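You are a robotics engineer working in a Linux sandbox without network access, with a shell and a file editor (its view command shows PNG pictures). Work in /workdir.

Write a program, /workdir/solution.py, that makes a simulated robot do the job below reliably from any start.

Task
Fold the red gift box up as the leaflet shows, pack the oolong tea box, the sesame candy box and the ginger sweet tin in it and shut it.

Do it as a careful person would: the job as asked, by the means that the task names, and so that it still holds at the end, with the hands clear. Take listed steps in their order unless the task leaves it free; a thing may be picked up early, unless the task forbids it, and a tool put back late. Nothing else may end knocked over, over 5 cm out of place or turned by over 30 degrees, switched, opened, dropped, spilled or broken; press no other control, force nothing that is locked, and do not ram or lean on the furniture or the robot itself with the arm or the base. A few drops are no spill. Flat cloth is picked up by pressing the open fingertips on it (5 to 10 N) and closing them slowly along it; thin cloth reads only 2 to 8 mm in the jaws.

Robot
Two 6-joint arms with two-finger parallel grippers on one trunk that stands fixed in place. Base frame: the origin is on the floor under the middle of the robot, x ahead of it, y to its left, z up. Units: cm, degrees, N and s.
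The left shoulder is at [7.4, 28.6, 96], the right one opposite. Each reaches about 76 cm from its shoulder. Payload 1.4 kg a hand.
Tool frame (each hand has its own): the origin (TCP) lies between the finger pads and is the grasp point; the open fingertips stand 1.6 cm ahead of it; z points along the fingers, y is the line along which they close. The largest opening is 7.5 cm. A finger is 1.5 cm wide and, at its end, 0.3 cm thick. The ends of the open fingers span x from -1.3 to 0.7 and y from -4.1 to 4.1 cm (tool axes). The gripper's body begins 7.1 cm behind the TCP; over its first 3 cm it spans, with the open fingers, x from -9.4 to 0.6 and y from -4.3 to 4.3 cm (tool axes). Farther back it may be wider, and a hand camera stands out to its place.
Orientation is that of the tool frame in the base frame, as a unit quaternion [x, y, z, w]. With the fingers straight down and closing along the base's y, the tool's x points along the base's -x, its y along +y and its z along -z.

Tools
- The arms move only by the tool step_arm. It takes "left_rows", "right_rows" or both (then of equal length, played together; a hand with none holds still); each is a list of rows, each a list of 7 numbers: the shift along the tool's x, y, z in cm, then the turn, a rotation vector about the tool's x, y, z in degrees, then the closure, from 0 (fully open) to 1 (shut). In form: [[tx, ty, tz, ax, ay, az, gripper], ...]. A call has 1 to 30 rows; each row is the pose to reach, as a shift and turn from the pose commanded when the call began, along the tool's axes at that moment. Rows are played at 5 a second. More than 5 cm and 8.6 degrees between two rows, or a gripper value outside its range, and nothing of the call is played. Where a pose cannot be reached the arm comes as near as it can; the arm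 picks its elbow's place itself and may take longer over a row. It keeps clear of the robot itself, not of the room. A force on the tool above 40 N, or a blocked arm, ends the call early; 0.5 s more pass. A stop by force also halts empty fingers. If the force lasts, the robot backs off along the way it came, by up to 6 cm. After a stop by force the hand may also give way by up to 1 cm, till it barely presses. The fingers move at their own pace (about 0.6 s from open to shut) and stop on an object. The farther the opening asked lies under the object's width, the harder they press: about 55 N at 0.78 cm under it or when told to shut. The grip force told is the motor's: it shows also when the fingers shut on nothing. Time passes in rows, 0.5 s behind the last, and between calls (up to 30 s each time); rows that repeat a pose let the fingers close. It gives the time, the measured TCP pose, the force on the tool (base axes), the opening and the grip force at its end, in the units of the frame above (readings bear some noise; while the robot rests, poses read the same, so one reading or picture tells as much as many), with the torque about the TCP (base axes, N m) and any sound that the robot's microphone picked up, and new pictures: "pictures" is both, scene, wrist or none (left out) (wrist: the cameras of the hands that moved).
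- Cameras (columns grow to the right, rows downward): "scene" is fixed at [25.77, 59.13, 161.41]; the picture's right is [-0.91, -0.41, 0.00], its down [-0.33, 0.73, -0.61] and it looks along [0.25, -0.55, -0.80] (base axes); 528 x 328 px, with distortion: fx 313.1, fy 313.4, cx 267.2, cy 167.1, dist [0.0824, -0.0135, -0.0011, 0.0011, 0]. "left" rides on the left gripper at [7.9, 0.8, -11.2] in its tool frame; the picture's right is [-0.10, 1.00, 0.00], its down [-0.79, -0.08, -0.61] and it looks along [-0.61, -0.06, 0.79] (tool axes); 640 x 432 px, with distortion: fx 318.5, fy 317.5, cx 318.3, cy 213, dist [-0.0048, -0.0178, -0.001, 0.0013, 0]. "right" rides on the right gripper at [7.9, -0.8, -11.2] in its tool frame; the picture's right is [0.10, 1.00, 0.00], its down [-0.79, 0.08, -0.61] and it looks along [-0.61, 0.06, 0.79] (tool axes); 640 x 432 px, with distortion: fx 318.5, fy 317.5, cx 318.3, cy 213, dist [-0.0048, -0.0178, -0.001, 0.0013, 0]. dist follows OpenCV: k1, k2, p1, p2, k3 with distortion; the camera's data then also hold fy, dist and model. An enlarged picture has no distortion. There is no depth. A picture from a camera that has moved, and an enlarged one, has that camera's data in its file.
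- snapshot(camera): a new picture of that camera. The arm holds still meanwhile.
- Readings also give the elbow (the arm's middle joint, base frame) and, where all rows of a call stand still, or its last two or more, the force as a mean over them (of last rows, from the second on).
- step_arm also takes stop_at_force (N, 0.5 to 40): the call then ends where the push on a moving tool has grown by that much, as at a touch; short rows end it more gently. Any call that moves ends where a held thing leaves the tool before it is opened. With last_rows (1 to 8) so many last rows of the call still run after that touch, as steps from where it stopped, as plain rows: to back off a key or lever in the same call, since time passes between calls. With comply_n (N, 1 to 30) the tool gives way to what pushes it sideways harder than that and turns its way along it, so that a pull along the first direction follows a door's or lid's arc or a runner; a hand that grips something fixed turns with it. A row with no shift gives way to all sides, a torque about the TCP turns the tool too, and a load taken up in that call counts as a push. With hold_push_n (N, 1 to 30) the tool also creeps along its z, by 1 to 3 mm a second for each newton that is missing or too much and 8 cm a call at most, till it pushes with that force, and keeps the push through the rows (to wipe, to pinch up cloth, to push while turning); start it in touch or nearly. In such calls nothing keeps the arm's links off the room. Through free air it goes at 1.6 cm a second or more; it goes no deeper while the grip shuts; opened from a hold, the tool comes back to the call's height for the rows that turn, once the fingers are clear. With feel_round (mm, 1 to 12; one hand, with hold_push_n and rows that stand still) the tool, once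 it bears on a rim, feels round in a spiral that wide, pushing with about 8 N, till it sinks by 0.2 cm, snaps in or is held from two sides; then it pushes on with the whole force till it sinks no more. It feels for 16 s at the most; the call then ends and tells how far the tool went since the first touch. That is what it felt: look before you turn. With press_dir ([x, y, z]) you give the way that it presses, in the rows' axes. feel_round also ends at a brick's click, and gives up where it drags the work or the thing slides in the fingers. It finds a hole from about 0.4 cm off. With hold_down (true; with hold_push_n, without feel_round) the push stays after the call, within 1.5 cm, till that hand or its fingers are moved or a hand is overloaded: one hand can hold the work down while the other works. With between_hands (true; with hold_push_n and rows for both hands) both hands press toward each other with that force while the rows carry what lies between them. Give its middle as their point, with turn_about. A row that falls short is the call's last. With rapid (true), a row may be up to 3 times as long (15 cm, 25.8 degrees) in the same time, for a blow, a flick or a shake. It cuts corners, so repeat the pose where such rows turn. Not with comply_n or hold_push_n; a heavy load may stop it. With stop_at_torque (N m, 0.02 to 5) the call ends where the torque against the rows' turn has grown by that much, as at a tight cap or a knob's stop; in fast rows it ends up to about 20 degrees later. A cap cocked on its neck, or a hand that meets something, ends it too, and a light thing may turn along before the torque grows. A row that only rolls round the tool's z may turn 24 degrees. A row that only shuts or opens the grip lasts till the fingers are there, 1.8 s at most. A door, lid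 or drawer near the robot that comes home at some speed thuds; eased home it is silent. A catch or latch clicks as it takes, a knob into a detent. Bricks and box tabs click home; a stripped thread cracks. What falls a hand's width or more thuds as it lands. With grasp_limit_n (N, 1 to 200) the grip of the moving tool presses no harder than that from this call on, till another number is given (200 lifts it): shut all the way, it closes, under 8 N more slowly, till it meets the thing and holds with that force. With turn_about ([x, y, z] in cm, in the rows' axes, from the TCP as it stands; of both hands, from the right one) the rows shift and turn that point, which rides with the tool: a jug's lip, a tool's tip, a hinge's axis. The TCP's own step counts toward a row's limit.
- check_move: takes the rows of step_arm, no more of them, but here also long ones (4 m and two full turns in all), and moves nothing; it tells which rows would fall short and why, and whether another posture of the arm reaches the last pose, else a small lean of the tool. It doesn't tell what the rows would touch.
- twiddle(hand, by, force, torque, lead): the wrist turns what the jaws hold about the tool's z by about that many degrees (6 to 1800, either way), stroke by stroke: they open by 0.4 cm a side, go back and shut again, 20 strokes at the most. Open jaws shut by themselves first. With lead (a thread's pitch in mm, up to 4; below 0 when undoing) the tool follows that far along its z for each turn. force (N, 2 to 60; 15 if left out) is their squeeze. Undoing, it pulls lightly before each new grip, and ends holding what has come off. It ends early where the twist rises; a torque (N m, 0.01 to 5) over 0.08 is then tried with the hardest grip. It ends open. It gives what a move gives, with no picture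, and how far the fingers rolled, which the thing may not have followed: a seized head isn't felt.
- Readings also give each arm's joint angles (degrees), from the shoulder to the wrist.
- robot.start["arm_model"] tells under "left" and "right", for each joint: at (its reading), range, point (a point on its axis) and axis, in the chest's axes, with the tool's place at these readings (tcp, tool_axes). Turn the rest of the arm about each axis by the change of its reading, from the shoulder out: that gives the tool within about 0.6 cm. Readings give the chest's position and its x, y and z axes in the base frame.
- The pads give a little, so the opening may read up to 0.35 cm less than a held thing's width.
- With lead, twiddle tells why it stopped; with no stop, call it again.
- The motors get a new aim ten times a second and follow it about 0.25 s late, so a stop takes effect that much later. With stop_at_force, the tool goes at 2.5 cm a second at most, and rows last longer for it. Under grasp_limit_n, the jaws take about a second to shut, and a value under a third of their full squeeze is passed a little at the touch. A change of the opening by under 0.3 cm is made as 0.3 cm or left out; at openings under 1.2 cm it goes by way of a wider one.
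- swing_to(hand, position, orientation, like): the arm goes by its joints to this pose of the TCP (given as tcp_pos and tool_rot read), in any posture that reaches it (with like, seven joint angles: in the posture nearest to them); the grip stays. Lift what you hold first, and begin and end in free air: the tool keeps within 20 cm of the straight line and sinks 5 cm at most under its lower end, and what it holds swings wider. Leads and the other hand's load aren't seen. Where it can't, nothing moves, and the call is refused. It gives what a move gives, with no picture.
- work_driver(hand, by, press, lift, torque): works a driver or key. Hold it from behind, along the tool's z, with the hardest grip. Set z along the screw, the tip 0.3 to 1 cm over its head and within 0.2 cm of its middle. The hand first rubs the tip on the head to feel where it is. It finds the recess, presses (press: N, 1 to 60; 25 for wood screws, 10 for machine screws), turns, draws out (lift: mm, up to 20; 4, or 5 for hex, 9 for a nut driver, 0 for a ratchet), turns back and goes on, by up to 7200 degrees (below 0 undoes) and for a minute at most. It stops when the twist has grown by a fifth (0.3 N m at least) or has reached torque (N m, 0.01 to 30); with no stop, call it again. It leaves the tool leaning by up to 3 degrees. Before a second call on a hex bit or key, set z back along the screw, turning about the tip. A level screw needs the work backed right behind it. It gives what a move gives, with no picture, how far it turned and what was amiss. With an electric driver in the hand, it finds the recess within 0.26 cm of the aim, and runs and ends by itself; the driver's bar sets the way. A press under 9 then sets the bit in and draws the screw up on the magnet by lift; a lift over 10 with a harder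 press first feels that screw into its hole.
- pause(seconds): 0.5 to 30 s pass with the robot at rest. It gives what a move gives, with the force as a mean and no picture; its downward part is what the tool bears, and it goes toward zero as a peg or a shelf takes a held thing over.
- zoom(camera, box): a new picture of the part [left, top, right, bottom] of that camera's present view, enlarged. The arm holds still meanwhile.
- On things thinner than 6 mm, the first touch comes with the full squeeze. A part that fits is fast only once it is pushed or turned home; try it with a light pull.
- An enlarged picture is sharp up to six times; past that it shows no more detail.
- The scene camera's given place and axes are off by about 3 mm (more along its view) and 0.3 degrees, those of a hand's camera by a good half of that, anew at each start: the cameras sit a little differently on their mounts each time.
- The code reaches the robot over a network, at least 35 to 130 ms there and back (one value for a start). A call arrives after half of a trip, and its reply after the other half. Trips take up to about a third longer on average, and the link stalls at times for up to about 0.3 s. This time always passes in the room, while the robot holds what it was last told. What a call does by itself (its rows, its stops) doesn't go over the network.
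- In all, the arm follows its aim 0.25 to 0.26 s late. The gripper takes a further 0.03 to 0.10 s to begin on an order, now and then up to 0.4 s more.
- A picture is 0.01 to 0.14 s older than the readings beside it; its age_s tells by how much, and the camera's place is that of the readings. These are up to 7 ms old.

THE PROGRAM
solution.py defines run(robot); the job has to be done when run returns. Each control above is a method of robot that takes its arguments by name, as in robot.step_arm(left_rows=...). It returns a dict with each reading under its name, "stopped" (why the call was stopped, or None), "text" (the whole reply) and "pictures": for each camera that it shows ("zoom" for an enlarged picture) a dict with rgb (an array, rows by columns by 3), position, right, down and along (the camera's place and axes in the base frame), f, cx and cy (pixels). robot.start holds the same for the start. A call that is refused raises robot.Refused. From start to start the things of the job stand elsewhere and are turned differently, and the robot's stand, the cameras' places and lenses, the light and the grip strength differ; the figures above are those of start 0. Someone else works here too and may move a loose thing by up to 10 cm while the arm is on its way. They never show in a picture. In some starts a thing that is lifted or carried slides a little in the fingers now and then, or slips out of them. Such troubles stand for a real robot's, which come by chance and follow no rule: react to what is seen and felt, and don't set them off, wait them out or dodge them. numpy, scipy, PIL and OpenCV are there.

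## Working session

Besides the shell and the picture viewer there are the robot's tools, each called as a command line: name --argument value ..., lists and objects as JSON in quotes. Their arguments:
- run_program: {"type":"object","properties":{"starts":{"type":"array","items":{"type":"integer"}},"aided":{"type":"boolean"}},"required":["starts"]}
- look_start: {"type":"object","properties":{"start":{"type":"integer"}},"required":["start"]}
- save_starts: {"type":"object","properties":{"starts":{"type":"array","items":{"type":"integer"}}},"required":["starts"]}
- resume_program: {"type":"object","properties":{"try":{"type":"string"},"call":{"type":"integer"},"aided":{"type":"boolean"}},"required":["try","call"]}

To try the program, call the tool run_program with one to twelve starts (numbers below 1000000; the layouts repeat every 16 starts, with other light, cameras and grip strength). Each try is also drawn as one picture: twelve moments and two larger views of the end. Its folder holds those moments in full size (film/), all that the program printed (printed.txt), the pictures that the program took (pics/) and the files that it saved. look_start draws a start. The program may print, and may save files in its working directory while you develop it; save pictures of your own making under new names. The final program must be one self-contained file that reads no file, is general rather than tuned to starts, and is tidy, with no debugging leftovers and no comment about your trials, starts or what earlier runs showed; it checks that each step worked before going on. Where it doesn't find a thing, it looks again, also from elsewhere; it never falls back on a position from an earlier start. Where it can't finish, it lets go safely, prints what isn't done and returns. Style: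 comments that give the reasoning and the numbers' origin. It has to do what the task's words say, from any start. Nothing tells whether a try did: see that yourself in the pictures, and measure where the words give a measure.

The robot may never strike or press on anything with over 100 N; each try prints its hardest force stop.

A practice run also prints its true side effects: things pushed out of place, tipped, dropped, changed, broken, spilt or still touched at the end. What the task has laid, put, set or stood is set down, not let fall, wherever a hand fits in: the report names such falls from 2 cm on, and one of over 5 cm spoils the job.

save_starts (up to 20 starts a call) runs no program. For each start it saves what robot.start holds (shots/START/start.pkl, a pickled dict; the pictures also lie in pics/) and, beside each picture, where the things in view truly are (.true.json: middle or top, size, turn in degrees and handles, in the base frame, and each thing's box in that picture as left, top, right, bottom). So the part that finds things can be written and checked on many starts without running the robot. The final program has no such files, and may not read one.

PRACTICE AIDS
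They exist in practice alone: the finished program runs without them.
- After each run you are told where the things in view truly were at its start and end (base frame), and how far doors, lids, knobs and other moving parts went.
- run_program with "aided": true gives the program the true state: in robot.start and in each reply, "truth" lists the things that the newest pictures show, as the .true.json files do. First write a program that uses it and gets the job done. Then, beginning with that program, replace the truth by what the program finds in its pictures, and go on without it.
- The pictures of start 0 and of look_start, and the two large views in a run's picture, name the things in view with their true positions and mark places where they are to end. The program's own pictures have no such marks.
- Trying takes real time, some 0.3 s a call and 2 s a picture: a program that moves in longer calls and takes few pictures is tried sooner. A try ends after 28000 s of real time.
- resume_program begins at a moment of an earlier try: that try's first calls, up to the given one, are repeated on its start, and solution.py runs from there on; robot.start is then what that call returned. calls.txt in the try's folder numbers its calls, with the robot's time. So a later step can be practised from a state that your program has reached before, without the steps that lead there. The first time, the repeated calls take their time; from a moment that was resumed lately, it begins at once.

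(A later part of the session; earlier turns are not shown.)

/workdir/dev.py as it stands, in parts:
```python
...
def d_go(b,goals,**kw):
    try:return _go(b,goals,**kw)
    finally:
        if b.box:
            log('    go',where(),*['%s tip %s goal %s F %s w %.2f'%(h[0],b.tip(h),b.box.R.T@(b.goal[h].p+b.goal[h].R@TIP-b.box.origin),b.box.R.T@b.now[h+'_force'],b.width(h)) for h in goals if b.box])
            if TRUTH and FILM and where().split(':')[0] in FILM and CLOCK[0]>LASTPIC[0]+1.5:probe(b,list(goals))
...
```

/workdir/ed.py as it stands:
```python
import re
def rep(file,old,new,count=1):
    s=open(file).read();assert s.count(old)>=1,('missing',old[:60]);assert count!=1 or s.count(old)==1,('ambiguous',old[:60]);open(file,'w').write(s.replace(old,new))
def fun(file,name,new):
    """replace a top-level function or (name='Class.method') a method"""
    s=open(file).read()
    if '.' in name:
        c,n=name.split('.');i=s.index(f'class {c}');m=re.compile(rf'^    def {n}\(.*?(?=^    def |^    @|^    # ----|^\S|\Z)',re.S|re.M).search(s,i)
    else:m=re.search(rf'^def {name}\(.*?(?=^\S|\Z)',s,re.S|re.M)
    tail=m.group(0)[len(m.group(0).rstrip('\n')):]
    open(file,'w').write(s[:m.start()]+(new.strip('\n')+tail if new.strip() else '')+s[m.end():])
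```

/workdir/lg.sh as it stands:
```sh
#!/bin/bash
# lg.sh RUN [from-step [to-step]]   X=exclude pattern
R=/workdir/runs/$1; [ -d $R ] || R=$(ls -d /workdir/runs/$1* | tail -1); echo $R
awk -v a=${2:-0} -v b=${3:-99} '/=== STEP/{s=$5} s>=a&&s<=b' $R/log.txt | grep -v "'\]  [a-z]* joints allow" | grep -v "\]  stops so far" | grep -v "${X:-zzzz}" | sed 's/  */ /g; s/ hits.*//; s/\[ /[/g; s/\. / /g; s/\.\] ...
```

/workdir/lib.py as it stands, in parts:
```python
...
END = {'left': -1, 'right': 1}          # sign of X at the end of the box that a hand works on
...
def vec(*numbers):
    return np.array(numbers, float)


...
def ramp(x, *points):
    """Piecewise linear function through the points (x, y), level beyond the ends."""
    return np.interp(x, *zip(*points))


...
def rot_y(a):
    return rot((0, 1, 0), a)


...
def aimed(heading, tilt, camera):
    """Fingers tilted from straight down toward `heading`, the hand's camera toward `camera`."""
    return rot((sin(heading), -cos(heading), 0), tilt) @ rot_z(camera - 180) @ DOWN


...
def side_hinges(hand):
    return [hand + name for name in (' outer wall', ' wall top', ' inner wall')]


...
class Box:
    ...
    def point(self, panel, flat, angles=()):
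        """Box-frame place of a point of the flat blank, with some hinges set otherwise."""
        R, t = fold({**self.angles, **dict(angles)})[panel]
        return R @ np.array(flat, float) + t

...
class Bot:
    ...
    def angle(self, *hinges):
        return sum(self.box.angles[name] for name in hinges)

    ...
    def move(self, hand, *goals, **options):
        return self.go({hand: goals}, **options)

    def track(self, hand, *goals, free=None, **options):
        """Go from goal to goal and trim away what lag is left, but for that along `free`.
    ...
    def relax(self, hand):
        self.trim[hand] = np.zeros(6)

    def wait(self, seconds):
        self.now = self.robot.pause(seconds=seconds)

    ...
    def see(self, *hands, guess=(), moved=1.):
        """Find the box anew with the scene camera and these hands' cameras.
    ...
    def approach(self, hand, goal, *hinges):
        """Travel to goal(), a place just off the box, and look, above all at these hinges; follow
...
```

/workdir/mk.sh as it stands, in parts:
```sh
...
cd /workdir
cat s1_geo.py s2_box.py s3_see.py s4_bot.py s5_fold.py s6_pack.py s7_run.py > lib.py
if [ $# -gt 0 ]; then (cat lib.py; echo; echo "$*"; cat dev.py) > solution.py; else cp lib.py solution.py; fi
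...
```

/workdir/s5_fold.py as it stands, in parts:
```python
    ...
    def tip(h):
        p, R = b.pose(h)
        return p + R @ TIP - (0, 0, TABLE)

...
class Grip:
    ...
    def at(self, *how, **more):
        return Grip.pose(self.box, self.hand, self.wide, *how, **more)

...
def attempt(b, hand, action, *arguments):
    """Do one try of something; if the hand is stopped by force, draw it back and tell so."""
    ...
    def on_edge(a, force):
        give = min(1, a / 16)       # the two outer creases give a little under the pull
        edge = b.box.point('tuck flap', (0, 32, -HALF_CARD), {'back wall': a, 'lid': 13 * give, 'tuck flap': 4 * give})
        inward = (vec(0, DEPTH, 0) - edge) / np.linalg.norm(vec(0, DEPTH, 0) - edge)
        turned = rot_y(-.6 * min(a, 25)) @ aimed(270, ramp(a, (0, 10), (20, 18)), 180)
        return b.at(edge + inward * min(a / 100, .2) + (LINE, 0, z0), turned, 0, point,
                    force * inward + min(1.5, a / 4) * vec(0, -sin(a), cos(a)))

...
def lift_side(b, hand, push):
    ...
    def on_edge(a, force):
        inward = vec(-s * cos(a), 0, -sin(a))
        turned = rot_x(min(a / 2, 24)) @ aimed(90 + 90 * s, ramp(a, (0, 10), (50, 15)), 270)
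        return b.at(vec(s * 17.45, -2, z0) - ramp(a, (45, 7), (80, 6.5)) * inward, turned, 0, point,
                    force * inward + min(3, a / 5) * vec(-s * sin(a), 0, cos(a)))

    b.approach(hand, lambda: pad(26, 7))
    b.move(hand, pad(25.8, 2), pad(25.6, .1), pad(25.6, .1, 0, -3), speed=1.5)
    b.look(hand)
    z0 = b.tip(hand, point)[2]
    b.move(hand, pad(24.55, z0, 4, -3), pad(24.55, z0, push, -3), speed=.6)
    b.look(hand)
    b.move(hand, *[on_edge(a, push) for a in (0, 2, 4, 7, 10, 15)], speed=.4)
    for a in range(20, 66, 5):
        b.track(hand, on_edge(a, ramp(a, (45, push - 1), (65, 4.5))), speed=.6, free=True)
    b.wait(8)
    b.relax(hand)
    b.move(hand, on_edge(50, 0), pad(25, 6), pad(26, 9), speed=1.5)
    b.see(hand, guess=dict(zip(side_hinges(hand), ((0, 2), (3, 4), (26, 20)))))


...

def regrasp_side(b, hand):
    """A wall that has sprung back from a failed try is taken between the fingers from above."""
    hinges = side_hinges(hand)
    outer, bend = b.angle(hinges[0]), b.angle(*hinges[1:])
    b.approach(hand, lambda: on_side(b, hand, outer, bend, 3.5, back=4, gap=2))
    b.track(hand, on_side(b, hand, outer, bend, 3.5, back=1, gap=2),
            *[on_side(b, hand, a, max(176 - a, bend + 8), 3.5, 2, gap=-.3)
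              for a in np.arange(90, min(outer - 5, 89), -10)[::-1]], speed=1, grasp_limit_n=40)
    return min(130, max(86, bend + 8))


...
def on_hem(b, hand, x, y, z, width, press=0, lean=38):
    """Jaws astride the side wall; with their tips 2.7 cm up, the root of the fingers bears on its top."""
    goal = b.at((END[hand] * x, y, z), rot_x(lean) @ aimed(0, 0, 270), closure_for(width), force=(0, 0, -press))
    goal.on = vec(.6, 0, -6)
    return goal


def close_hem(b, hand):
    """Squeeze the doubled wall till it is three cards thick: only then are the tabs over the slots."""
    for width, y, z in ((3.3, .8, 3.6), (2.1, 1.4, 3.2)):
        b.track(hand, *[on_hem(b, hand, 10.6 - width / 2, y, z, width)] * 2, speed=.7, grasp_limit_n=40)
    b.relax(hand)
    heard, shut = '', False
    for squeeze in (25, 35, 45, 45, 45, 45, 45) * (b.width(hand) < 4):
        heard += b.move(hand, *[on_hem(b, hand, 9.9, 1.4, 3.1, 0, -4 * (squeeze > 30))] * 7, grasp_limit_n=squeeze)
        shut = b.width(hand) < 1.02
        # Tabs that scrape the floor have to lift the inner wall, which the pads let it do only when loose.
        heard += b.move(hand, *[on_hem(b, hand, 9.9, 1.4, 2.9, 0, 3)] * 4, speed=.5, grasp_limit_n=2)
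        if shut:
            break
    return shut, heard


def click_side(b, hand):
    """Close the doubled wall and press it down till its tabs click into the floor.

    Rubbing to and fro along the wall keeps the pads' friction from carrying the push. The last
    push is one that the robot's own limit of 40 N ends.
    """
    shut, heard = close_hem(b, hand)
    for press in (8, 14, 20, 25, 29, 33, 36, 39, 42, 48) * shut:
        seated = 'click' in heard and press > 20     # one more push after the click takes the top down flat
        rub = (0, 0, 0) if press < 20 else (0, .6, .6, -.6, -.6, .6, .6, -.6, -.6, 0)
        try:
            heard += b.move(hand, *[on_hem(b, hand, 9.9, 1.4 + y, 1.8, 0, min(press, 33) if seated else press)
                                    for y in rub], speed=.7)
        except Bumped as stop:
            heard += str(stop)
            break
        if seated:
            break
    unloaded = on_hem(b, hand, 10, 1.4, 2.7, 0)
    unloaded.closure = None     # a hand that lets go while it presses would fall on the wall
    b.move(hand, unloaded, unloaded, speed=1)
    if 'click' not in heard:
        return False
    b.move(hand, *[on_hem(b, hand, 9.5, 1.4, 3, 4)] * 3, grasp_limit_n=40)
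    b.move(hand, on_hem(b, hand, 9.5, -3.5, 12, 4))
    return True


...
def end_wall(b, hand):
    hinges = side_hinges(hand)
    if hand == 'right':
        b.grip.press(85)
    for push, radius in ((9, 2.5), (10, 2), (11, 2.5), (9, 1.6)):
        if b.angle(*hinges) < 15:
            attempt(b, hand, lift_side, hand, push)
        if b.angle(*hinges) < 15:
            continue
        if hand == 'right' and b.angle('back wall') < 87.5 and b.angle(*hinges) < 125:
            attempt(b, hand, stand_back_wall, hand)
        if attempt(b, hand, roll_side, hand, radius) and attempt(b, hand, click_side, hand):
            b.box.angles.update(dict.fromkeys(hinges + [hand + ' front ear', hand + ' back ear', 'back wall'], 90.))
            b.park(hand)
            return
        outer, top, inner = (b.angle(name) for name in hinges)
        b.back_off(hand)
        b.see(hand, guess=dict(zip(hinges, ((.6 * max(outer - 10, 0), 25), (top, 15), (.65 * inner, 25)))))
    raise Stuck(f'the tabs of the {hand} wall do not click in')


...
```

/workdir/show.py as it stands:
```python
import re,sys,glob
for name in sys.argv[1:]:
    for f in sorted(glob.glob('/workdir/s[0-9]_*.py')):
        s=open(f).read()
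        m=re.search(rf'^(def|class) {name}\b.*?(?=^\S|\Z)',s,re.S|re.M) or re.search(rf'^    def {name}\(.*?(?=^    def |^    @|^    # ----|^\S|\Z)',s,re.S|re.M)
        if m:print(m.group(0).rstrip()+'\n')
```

```bash
cd /workdir; python3 show.py on_ear fold_flap fold_ears; N=999 W=170 ./lg.sh 084_start48 5 | grep -v " go " | head -24; N=999 W=170 ./lg.sh 084_start56 4 | grep "go lift_side" | sed -n 5,16p
```

```text
def on_ear(b, hand, which, angle, push=0, back=0, clear=0):
    """A shut fingertip on an ear, or `back` from that along the fingers, or `clear` of its face."""
    s, name = END[hand], f'{hand} {which} ear'
    if which == 'front':
        R = aimed(90 + s * ramp(angle, (20, 55), (100, 80 if s > 0 else 64)), 34, 270 + 70 * s)
        radius, y = ramp(angle, (20, 5), (70, 4.5)), -DEPTH - 4.2
    else:
        # The hand lies low, its finger plates turned down, to pass under the wing. Drawing the tip
        # toward the crease on the way keeps the wall from tipping inward.
        R = aimed(90 + s * ramp(angle, (30, 73), (80, 48), (143, 20)), ramp(angle, (-20, 54), (15, 62), (143, 60)),
                  270 - s * ramp(angle, (0, 5), (45, 30)))
        radius, y = ramp(angle, (17, 4.75), (35, 4.9), (90, 3.6), (125, 4.4)), DEPTH + ramp(angle, (70, 3), (120, 4))
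    normal = b.box.normal(name, {name: angle})
    place = b.box.point(name, (s * (10 + radius), y, -.6 - clear), {name: angle})
    if which == 'back' and angle < 17:
        # The ear still crosses the line of the fingers, so it is their flat side that bears on its end.
        beside = vec(.29 * s, .96, 0)
        end = b.box.point(name, (s * 16.05, DEPTH + 4, 0), {name: angle})
        place = end + ramp(angle, (-45, 2.6), (17, 1.5)) * R[:, 2] + (ramp(angle, (0, .85), (17, .6)) + clear) * beside
    return b.at(place - back * R[:, 2], R, 1, force=2 * push * normal)

def fold_flap(b, hand, flap, touch, entry, parents):
    """Push a flap round to 150 with a shut fingertip and hold it, till it stays at 90 by itself.

    touch(angle, push, back) is the fingertip on the flap, entry(angle) the way to it from outside.
    """
    def measure(angle, spread):
        b.see(hand, guess={flap: (angle, spread), **{name: (b.angle(name), 4) for name in parents}})
        return b.angle(flap)

    def at_tip():
        p, R = b.pose(hand)
        tips = {a: goal.p + goal.R @ TIP for a in range(20, 170, 4) for goal in [touch(a, 0, 0)]}
        return min(tips, key=lambda a: np.linalg.norm(tips[a] - p - R @ TIP))

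    def stroke(b, target):
        b.approach(hand, lambda: entry(b.angle(flap))[0], flap)
        start, aim = b.angle(flap), 148
        b.move(hand, *entry(start)[1:], speed=2)
        b.track(hand, *[touch(a, 1, 0) for a in np.arange(aim, start - 8, -11)[::-1]], speed=1.5)
        reached = measure(at_tip() - 3, 30)
        for _ in range(3):
            if not 100 < reached < target:
                break
            aim += min(15, target + 2 - reached)
            b.track(hand, touch(aim, 1, 0), speed=1)
            reached = measure(reached + 5, 8)
        b.relax(hand)
        if reached > 100:
            b.wait(25)
            b.move(hand, *[touch(a, 0, 0) for a in (*np.arange(aim - 12, 60, -12), 60)], speed=1.5)
            aim = 60
        b.move(hand, touch(aim, 0, 7), touch(aim, 0, 8).shifted((0, 0, 4)))
        measure(88 if reached > 100 else reached, 15)
        return reached > 100

    target = 149
    for _ in range(5):
        if b.angle(flap) >= 86.5:
            return
        target += 3 * attempt(b, hand, stroke, target)
    if b.angle(flap) < 85:
        raise Stuck(f'the {flap} does not stay folded')

def fold_ears(b, hand):
    """The back ear goes first: the folded front ear would be in the hand's way."""
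    def back(angle, *how, **more):
        return on_ear(b, hand, 'back', angle, *how, **more)

    def front(angle, *how, **more):
        return on_ear(b, hand, 'front', angle, *how, **more)

    fold_flap(b, hand, hand + ' back ear', back,
              lambda a: [back(a, back=4.5, clear=1.8), back(a, back=2, clear=1.8), back(a, clear=1.5)], ['back wall'])
    fold_flap(b, hand, hand + ' front ear', front,
              lambda a: [front(a - 15, back=6), front(a - 19, back=3), front(a - 20)], [])

/workdir/runs/084_start48
389  === STEP 5 end_ears left real 1064
389  place end_ears:1970 [44.5 12.5 -90 ]
393  see hold:1337 [44.3 12.3 -92.5] err [-0 0.1 -0.6] Rwalltop=90(84) Rinner=90(95)
402  see __init__:1261 [44.4 12.2 -92 ] err [-0 0.1 -0.1] front=94(90) Rwalltop=90(84) Rinner=90(95)
406  see hold:1337 [44.5 12.2 -91.7] err [-0.1 0.1 0.2] Rwalltop=90(84) Rinner=90(95)
411  see stroke:1692 [44.5 12.2 -91.7] err [-0.1 0.1 -0.8] Lbackear=-48(-39) Rwalltop=90(84) Rinner=90(95)
411  MISS stroke:1692 Lbackear -48(-39)
411  learn stroke:1692 left
433  see stroke:1696 [44.9 11.3 -95.1] err [-0.1 0.1 -0.2] back=87(90) Lbackear=86(67)
433  MISS stroke:1696 Lbackear 86(67)
433  learn stroke:1696 left
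437  see stroke:1709 [44.9 11.3 -95 ] err [0 0.1 -0.1] back=89(90) Lbackear=66(67)
437  learn stroke:1709 left
442  see stroke:1692 [44.9 11.5 -95.1] err [0.1 0.2 -0.2] Lbackear=68(67)
442  learn stroke:1692 left
455  see stroke:1696 [44.8 11.3 -95.2] err [-0.1 0.1 -0.3] back=84(86) Lbackear=82(75)
455  learn stroke:1696 left
459  see stroke:1709 [44.8 11.4 -95.2] err [-0.1 0.1 -0.3] back=86(88) Lbackear=87(75)
459  MISS stroke:1709 Lbackear 87(75)
459  learn stroke:1709 left
464  see stroke:1692 [45 11.5 -95.2] err [0.1 0.2 -0.3] Lbackear=76(75)
464  learn stroke:1692 left
476  see stroke:1696 [44.9 11.3 -94.9] err [-0 0.1 0 ] back=83(84) Lbackear=82(76)
395  go lift_side:1809 r tip [20.3 -2.1 3.5] goal [20.3 -2.1 3.2] F [5.2 3.8 1.7] w 7.51
396  go lift_side:1809 r tip [20.4 -2.2 3.6] goal [20.1 -2.2 3.8] F [7.1 2.4 1.6] w 7.51
397  go lift_side:1809 r tip [20.2 -2.4 4.2] goal [19.8 -2.2 4.3] F [5 5.1 1.9] w 7.51
398  go lift_side:1809 r tip [20 -2.5 4.7] goal [19.5 -2.3 4.9] F [6.3 2.5 3.4] w 7.51
399  go lift_side:1809 r tip [19.5 -2.6 5.5] goal [19.1 -2.3 5.4] F [5.1 4.8 3.3] w 7.51
400  go lift_side:1809 r tip [19 -2.7 6.1] goal [18.7 -2.4 5.8] F [9 -1.9 6.1] w 7.51
401  go lift_side:1809 r tip [18.5 -2.6 6.5] goal [18.2 -2.4 6.2] F [3.6 1.3 7.1] w 7.51
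402  go lift_side:1809 r tip [18.3 -2.6 6.7] goal [17.7 -2.4 6.5] F [7.2 -3.1 5.2] w 7.51
403  go lift_side:1809 r tip [16 -2.5 7.8] goal [17.2 -2.4 6.8] F [7 -4.4 3.1] w 7.51
404  go lift_side:1809 r tip [14.6 -2.2 7.9] goal [16.6 -2.4 7 ] F [4.3 -5.3 4.8] w 7.48
406  go lift_side:1812 r tip [22.3 -2 9.2] goal [22.3 -2 9.7] F [-3.1 4.6 -0.6] w 7.51
```

```bash
cd /workdir; python3 - <<'E'
from ed import *
f='s5_fold.py'
rep(f,'''        b.track(hand, on_edge(a, ramp(a, (45, push - 1), (65, 4.5))), speed=.6, free=True)
    b.wait(8)
''','''        b.track(hand, on_edge(a, ramp(a, (45, push - 1), (60, 4))), speed=.6, free=True)
        if s * b.tip(hand, point)[0] < 18.1:    # the outer wall buckles up, and lets the hand run on
            break
    if s * b.tip(hand, point)[0] > 17:
        b.wait(8)
''')
rep(f,'''def regrasp_side(b, hand):''','''def hoist_side(b, hand):
    """An inner crease that has gone soft does not take the outer wall along. Then the inner wall
    is pinched, and the outer one pulled up to 80, of which about 40 stay."""
    s, hinges = END[hand], side_hinges(hand)
    start = b.angle(hinges[0]), b.angle(*hinges[1:])

    def pinch(outer, bend, closure=1, back=0):
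        R = aimed(90 + 90 * s, 90 - outer - bend, 270) @ rot_y(-30)
        place = b.box.point(hinges[2], (s * 22.6, -1, 0), dict(zip(hinges, (outer, 0, bend))))
        return b.at(place, R, closure, vec(0, 0, back))

    b.approach(hand, lambda: pinch(*start, .4, 6))
    b.track(hand, pinch(*start, .4, 4), pinch(*start, .4), speed=1.5)
    b.move(hand, *[pinch(*start)] * 3, grasp_limit_n=45)
    if b.width(hand) > .08:
        b.track(hand, *[pinch(*angles) for angles in np.linspace(start, (80, 28), 9)[1:]], speed=1.5)
        b.wait(15)
        b.relax(hand)
        start = 42, 52
        b.move(hand, pinch(62, 40), pinch(*start), speed=1.5)
    b.move(hand, *[pinch(*start, .4)] * 3, pinch(*start, .4, 6), speed=2)
    b.see(hand, guess=dict(zip(hinges, ((start[0], 20), (5, 5), (start[1], 15)))))


def regrasp_side(b, hand):''')
fun(f,'close_hem','''def close_hem(b, hand):
    """Squeeze the doubled wall till it is three cards thick: only then are the tabs over the slots."""
    for width, y, z in ((3.3, .8, 3.6), (2.1, 1.4, 3.2)):
        b.track(hand, *[on_hem(b, hand, 10.6 - width / 2, y, z, width)] * 2, speed=.7, grasp_limit_n=40)
    b.relax(hand)
    heard, shut = '', 0
    for squeeze in (25, 35, *[45] * 3, *[60] * 13) * (b.width(hand) < 4):
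        heard += b.move(hand, *[on_hem(b, hand, 9.9, 1.4, 3.1, 0, -4 * (squeeze > 30))] * 7, grasp_limit_n=squeeze)
        shut = b.width(hand) < .93
        # Tabs that scrape the floor have to lift the inner wall, which the pads let it do only when loose.
        heard += b.move(hand, *[on_hem(b, hand, 9.9, 1.4, 2.9, 0, 3)] * 4, speed=.5, grasp_limit_n=2)
        if shut and b.now[hand + '_gripper_force'] < 8:
            break
    return shut, heard
''')
rep(f,'''                                    for y in rub], speed=.7)''','''                                    for y in rub], speed=.7, grasp_limit_n=2 + press % 2)''')
rep(f,'''        if hand == 'right' and b.angle('back wall') < 87.5''','''        if b.angle(hinges[0]) < 20 and b.angle(*hinges[1:]) > 48:
            attempt(b, hand, hoist_side, hand)
        if hand == 'right' and b.angle('back wall') < 87.5''')
rep(f,"(9, 1.6)):","(9, 2), (10, 2.5)):")
rep('dev.py',"F %s w %.2f'%(","F %s w %.2f g %.0f'%(")
rep('dev.py',"b.width(h)) for h in goals if b.box","b.width(h),b.now[h+'_gripper_force']) for h in goals if b.box")
E
N=999 W=170 ./lg.sh 084_start48 5 | grep "go stroke" | sed -n 9,33p | cut -d' ' -f1,6-; for s in 49 52; do N=999 W=170 ./lg.sh 084_start$s 5 | grep "stroke:169[56]" | sed -n 13,19p | cut -d' ' -f1,6-; done; grep -h MISS runs/084*/log.txt | cut -c13- | sort | cut -c1-70 | tr '\n' ';'
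```

```text
419 tip [-15 5 3.5] goal [-14.6 4.8 3.2] F [-3.9 5.4 -1.2] w 0.00
420 tip [-13.7 3.8 3.6] goal [-14.2 4 3.2] F [-4.1 3.7 -1.8] w 0.00
421 tip [-13 3.3 3.6] goal [-13.5 3.4 3.2] F [-1.8 2.8 -1.5] w 0.00
422 tip [-12.4 3.1 3.5] goal [-12.7 3.1 3.3] F [-2.2 3.4 -0.7] w 0.00
423 tip [-12.1 3 3.4] goal [-11.9 2.9 3.3] F [-3.4 3.1 -2.4] w 0.00
424 tip [-11.4 3.1 3.6] goal [-11.1 2.8 3.5] F [-2.4 1.5 -1.2] w 0.00
425 tip [-11 3.3 3.8] goal [-10.4 2.8 3.7] F [-3.8 1.5 -1.2] w 0.00
426 tip [-10.8 3.3 4 ] goal [-9.6 2.6 3.9] F [-4.4 3 -1.5] w 0.00
427 tip [-10.3 3.2 4.1] goal [-8.8 2.5 4.2] F [-7 2.7 -3.4] w 0.00
428 tip [-9.6 3.4 4.2] goal [-7.9 2.6 4.3] F [-7.5 3.7 -3.3] w 0.00
429 tip [-4.4 2.3 5 ] goal [-7.2 3.1 4.3] F [2.8 0.9 -1.7] w 0.00
430 tip [-5.3 2.8 4.6] goal [-6.6 3.7 4.2] F [-0.2 0.4 0.7] w 0.00
434 tip [-8.8 -2.8 11.7] goal [-9 -2.9 12.2] F [0.2 0.7 -2.1] w 0.00
438 tip [-17.1 1.5 5.3] goal [-18.6 4.1 7.7] F [2.6 -3.3 1.6] w 0.00
443 tip [-13.4 3.5 3.2] goal [-13.5 3.4 3.2] F [1.5 -4 1.7] w 0.00
444 tip [-11.9 2.4 3.2] goal [-12.7 3 3.2] F [-0.2 -0.4 0.3] w 0.00
445 tip [-11.4 2.7 2.8] goal [-11.9 2.8 3.3] F [-2 2.3 -1.3] w 0.00
446 tip [-11 3 3.6] goal [-11.1 2.8 3.5] F [-1.2 1.8 -1.6] w 0.00
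447 tip [-10.5 3 3.7] goal [-10.4 2.8 3.7] F [-1.2 3.6 -2.8] w 0.00
448 tip [-10.4 2.9 3.8] goal [-9.6 2.5 3.9] F [-2.2 3.2 -3.4] w 0.00
449 tip [-9.9 2.7 3.7] goal [-8.8 2.5 4.1] F [-3 1.4 -1.1] w 0.00
450 tip [-7.7 2.2 4.1] goal [-7.9 2.6 4.2] F [-1.1 -0.1 -0.8] w 0.00
451 tip [-6.6 3.8 5.6] goal [-7.2 3.1 4.2] F [0.3 1 0.1] w 0.00
452 tip [-6.3 3.9 5.1] goal [-6.6 3.6 4.2] F [-0.3 -0.3 1.9] w 0.00
456 tip [-8.8 -2.3 11.8] goal [-9 -2.5 12.4] F [-0.1 1.4 -2.2] w 0.00
699 tip [-10.4 2.9 3.9] goal [-10.4 2.8 3.7] F [-1.2 2.4 -1 ] w 0.00
700 tip [-9.7 2.8 4.1] goal [-9.6 2.6 4 ] F [-1.8 -0.7 -2.3] w 0.00
701 tip [-8.9 2.7 4.4] goal [-8.8 2.5 4.2] F [-1.5 1.3 -2.4] w 0.00
702 tip [-8.1 2.8 4.5] goal [-7.9 2.6 4.3] F [-2.3 -0.9 -3.4] w 0.00
703 tip [-7.3 3.3 4.5] goal [-7.2 3.1 4.3] F [-1.4 0.6 -1.8] w 0.00
704 tip [-6.8 3.6 4.3] goal [-6.6 3.7 4.3] F [-0.3 0.1 -1.1] w 0.00
708 12.1 -91.7] err [-0 0 0.6] back=89(89) Lbackear=134(135)
528 tip [-10.5 3.1 3.9] goal [-10.4 2.9 3.8] F [-1.6 1.5 -2.7] w 0.00
529 tip [-9.7 2.9 4.3] goal [-9.6 2.7 4.1] F [-1.1 0.5 -0.9] w 0.00
530 tip [-8.9 2.8 4.6] goal [-8.8 2.6 4.3] F [-1.9 1.2 -0.6] w 0.00
531 tip [-8 2.9 4.7] goal [-7.9 2.8 4.4] F [-1 0.8 0.3] w 0.00
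532 tip [-7.4 3.6 4.6] goal [-7.2 3.2 4.4] F [-1.4 -0.3 -0.9] w 0.00
533 tip [-6.7 4 4.6] goal [-6.6 3.8 4.3] F [-0.4 -1.5 0.1] w 0.00
536 12.6 -91.1] err [-0.1 0 0.2] back=87(89) Lbackear=129(129) Rwalltop=90(79) Rinner=90(101)
MISS __init__:1261  front 108(90);MISS __init__:1261  front 111(90);MISS attempt:1356  front 0(24);MISS end_wall:1994  Linner 77(109);MISS fold_back:1633  Lbackear -19(-35);MISS fold_back:1633  Lbackear -24(-32);MISS fold_back:1633  Lbackear -28(-42);MISS hold_floor:1465  front 59(69);MISS overfold_back:1589  Lbackear -15(-27) Rbackear -15(-27);MISS overfold_back:1589  Lbackear -15(-28) Rbackear -15(-28);MISS overfold_back:1589  Lbackear -15(-7) Rbackear -16(-7);MISS overfold_back:1589  Lbackear -16(-25) Rbackear -15(-25);MISS overfold_back:1589  Lbackear -17(-29) Rbackear -17(-29);MISS overfold_back:1589  Lbackear -17(-9);MISS overfold_back:1589  Lbackear -25(-34) Rbackear -23(-34);MISS overfold_back:1589  Lbackear -30(-46) Rbackear -29(-46);MISS overfold_back:1589  Lbackear -39(-51) Rbackear -38(-51);MISS overfold_back:1589  Rbackear -28(-40);MISS overfold_back:1589  Rbackear -28(-45);MISS overfold_back:1589  Rbackear -36(-45);MISS overfold_back:1589  lid 7(-1) Lbackear -29(-44) Rbackear -29(-44);MISS prebend_back:1561  back 58(68) lid 5(-8);MISS prebend_back:1561  lid 119(-1);MISS prebend_back:1561  lid 15(7);MISS prebend_back:1561  lid 165(9);MISS prebend_back:1561  lid 8(-1);MISS raise_side:1864  Linner 106(33);MISS raise_side:1864  Linner 107(31);MISS raise_side:1864  Linner 107(34);MISS raise_side:1864  Linner 108(18);MISS raise_side:1864  Linner 109(35);MISS raise_side:1864  Linner 109(37);MISS raise_side:1864  Linner 109(37);MISS raise_side:1864  Linner 98(36);MISS raise_side:1864  Rinner 104(46);MISS raise_side:1864  Rinner 106(34);MISS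 stroke:1692  Lbackear -29(-42);MISS stroke:1692  Lbackear -48(-39);MISS stroke:1692  front 102(84) back 121(94);MISS stroke:1696  Lbackear 86(67);MISS stroke:1696  Lbackear 86(77);MISS stroke:1696  Lfrontear -3(146);MISS stroke:1696  Lfrontear 156(147);MISS stroke:1696  Lfrontear 169(147);MISS stroke:1696  Lfrontear 171(149);MISS stroke:1696  Rbackear -15(11);MISS stroke:1696  Rfrontear 154(141);MISS stroke:1696  Rfrontear 171(151);MISS stroke:1702  Lfrontear 145(160);MISS stroke:1702  Rfrontear 140(161);MISS stroke:1709  Lbackear 86(77);MISS stroke:1709  Lbackear 87(75);MISS stroke:1709  Lbackear 87(76);MISS stroke:1709  Lbackear 87(77);MISS stroke:1709  Lfrontear -3(92);MISS stroke:1709  Lfrontear 0(90);MISS stroke:1709  Lfrontear 97(88);MISS stroke:1709  Lfrontear 97(88);MISS stroke:1709  Lfrontear 98(89);MISS stroke:1709  Rfrontear 85(93);MISS stroke:1709 place front 84(102) back 111(121) Rbackear 3(13);
```

```bash
cd /workdir; python3 pic.py 3 620 084_start48 433.0 433.1 433.2 455.0 455.1 455.2 2>&1 | tail -2
```

```text
(no output)
```

View /workdir/v.png

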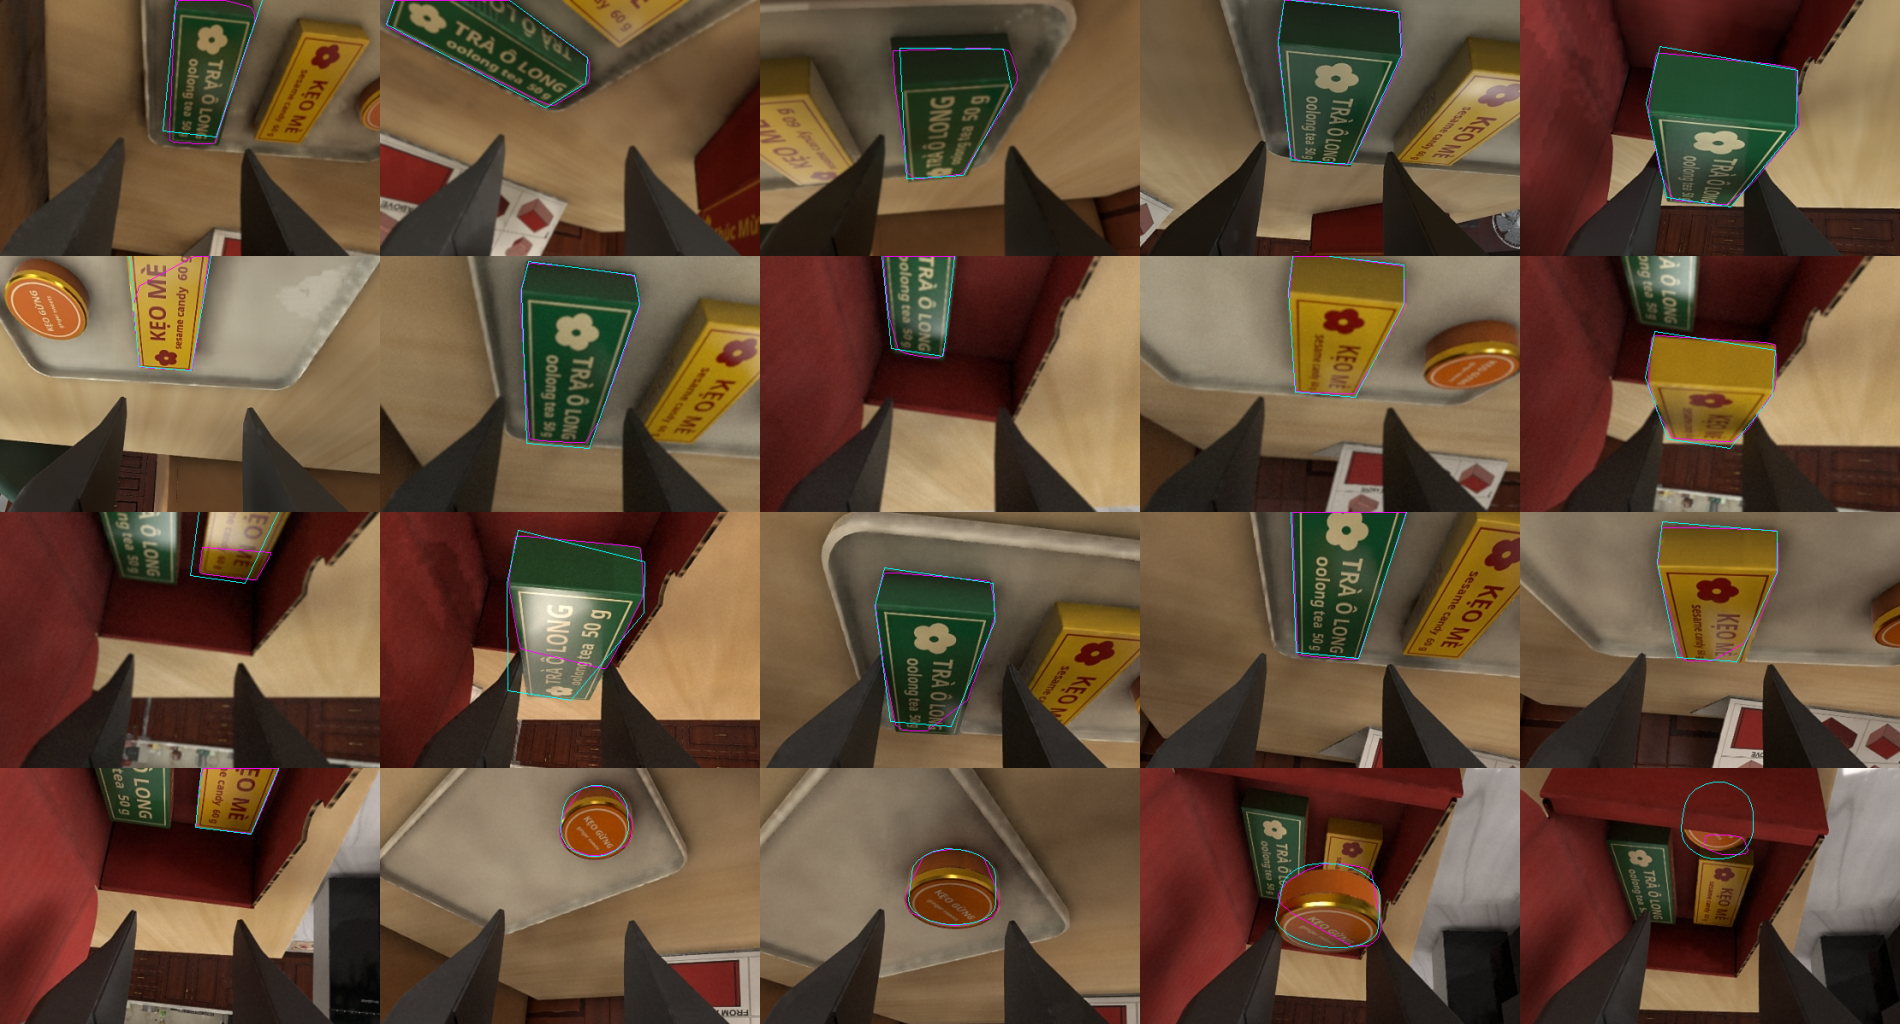

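```bash
cd /workdir && wc -l s?_*.py
```

```text
   244 s1_geo.py
   119 s2_box.py
   364 s3_see.py
   339 s4_bot.py
  1058 s5_fold.py
   254 s6_pack.py
    52 s7_run.py
  2430 total
```

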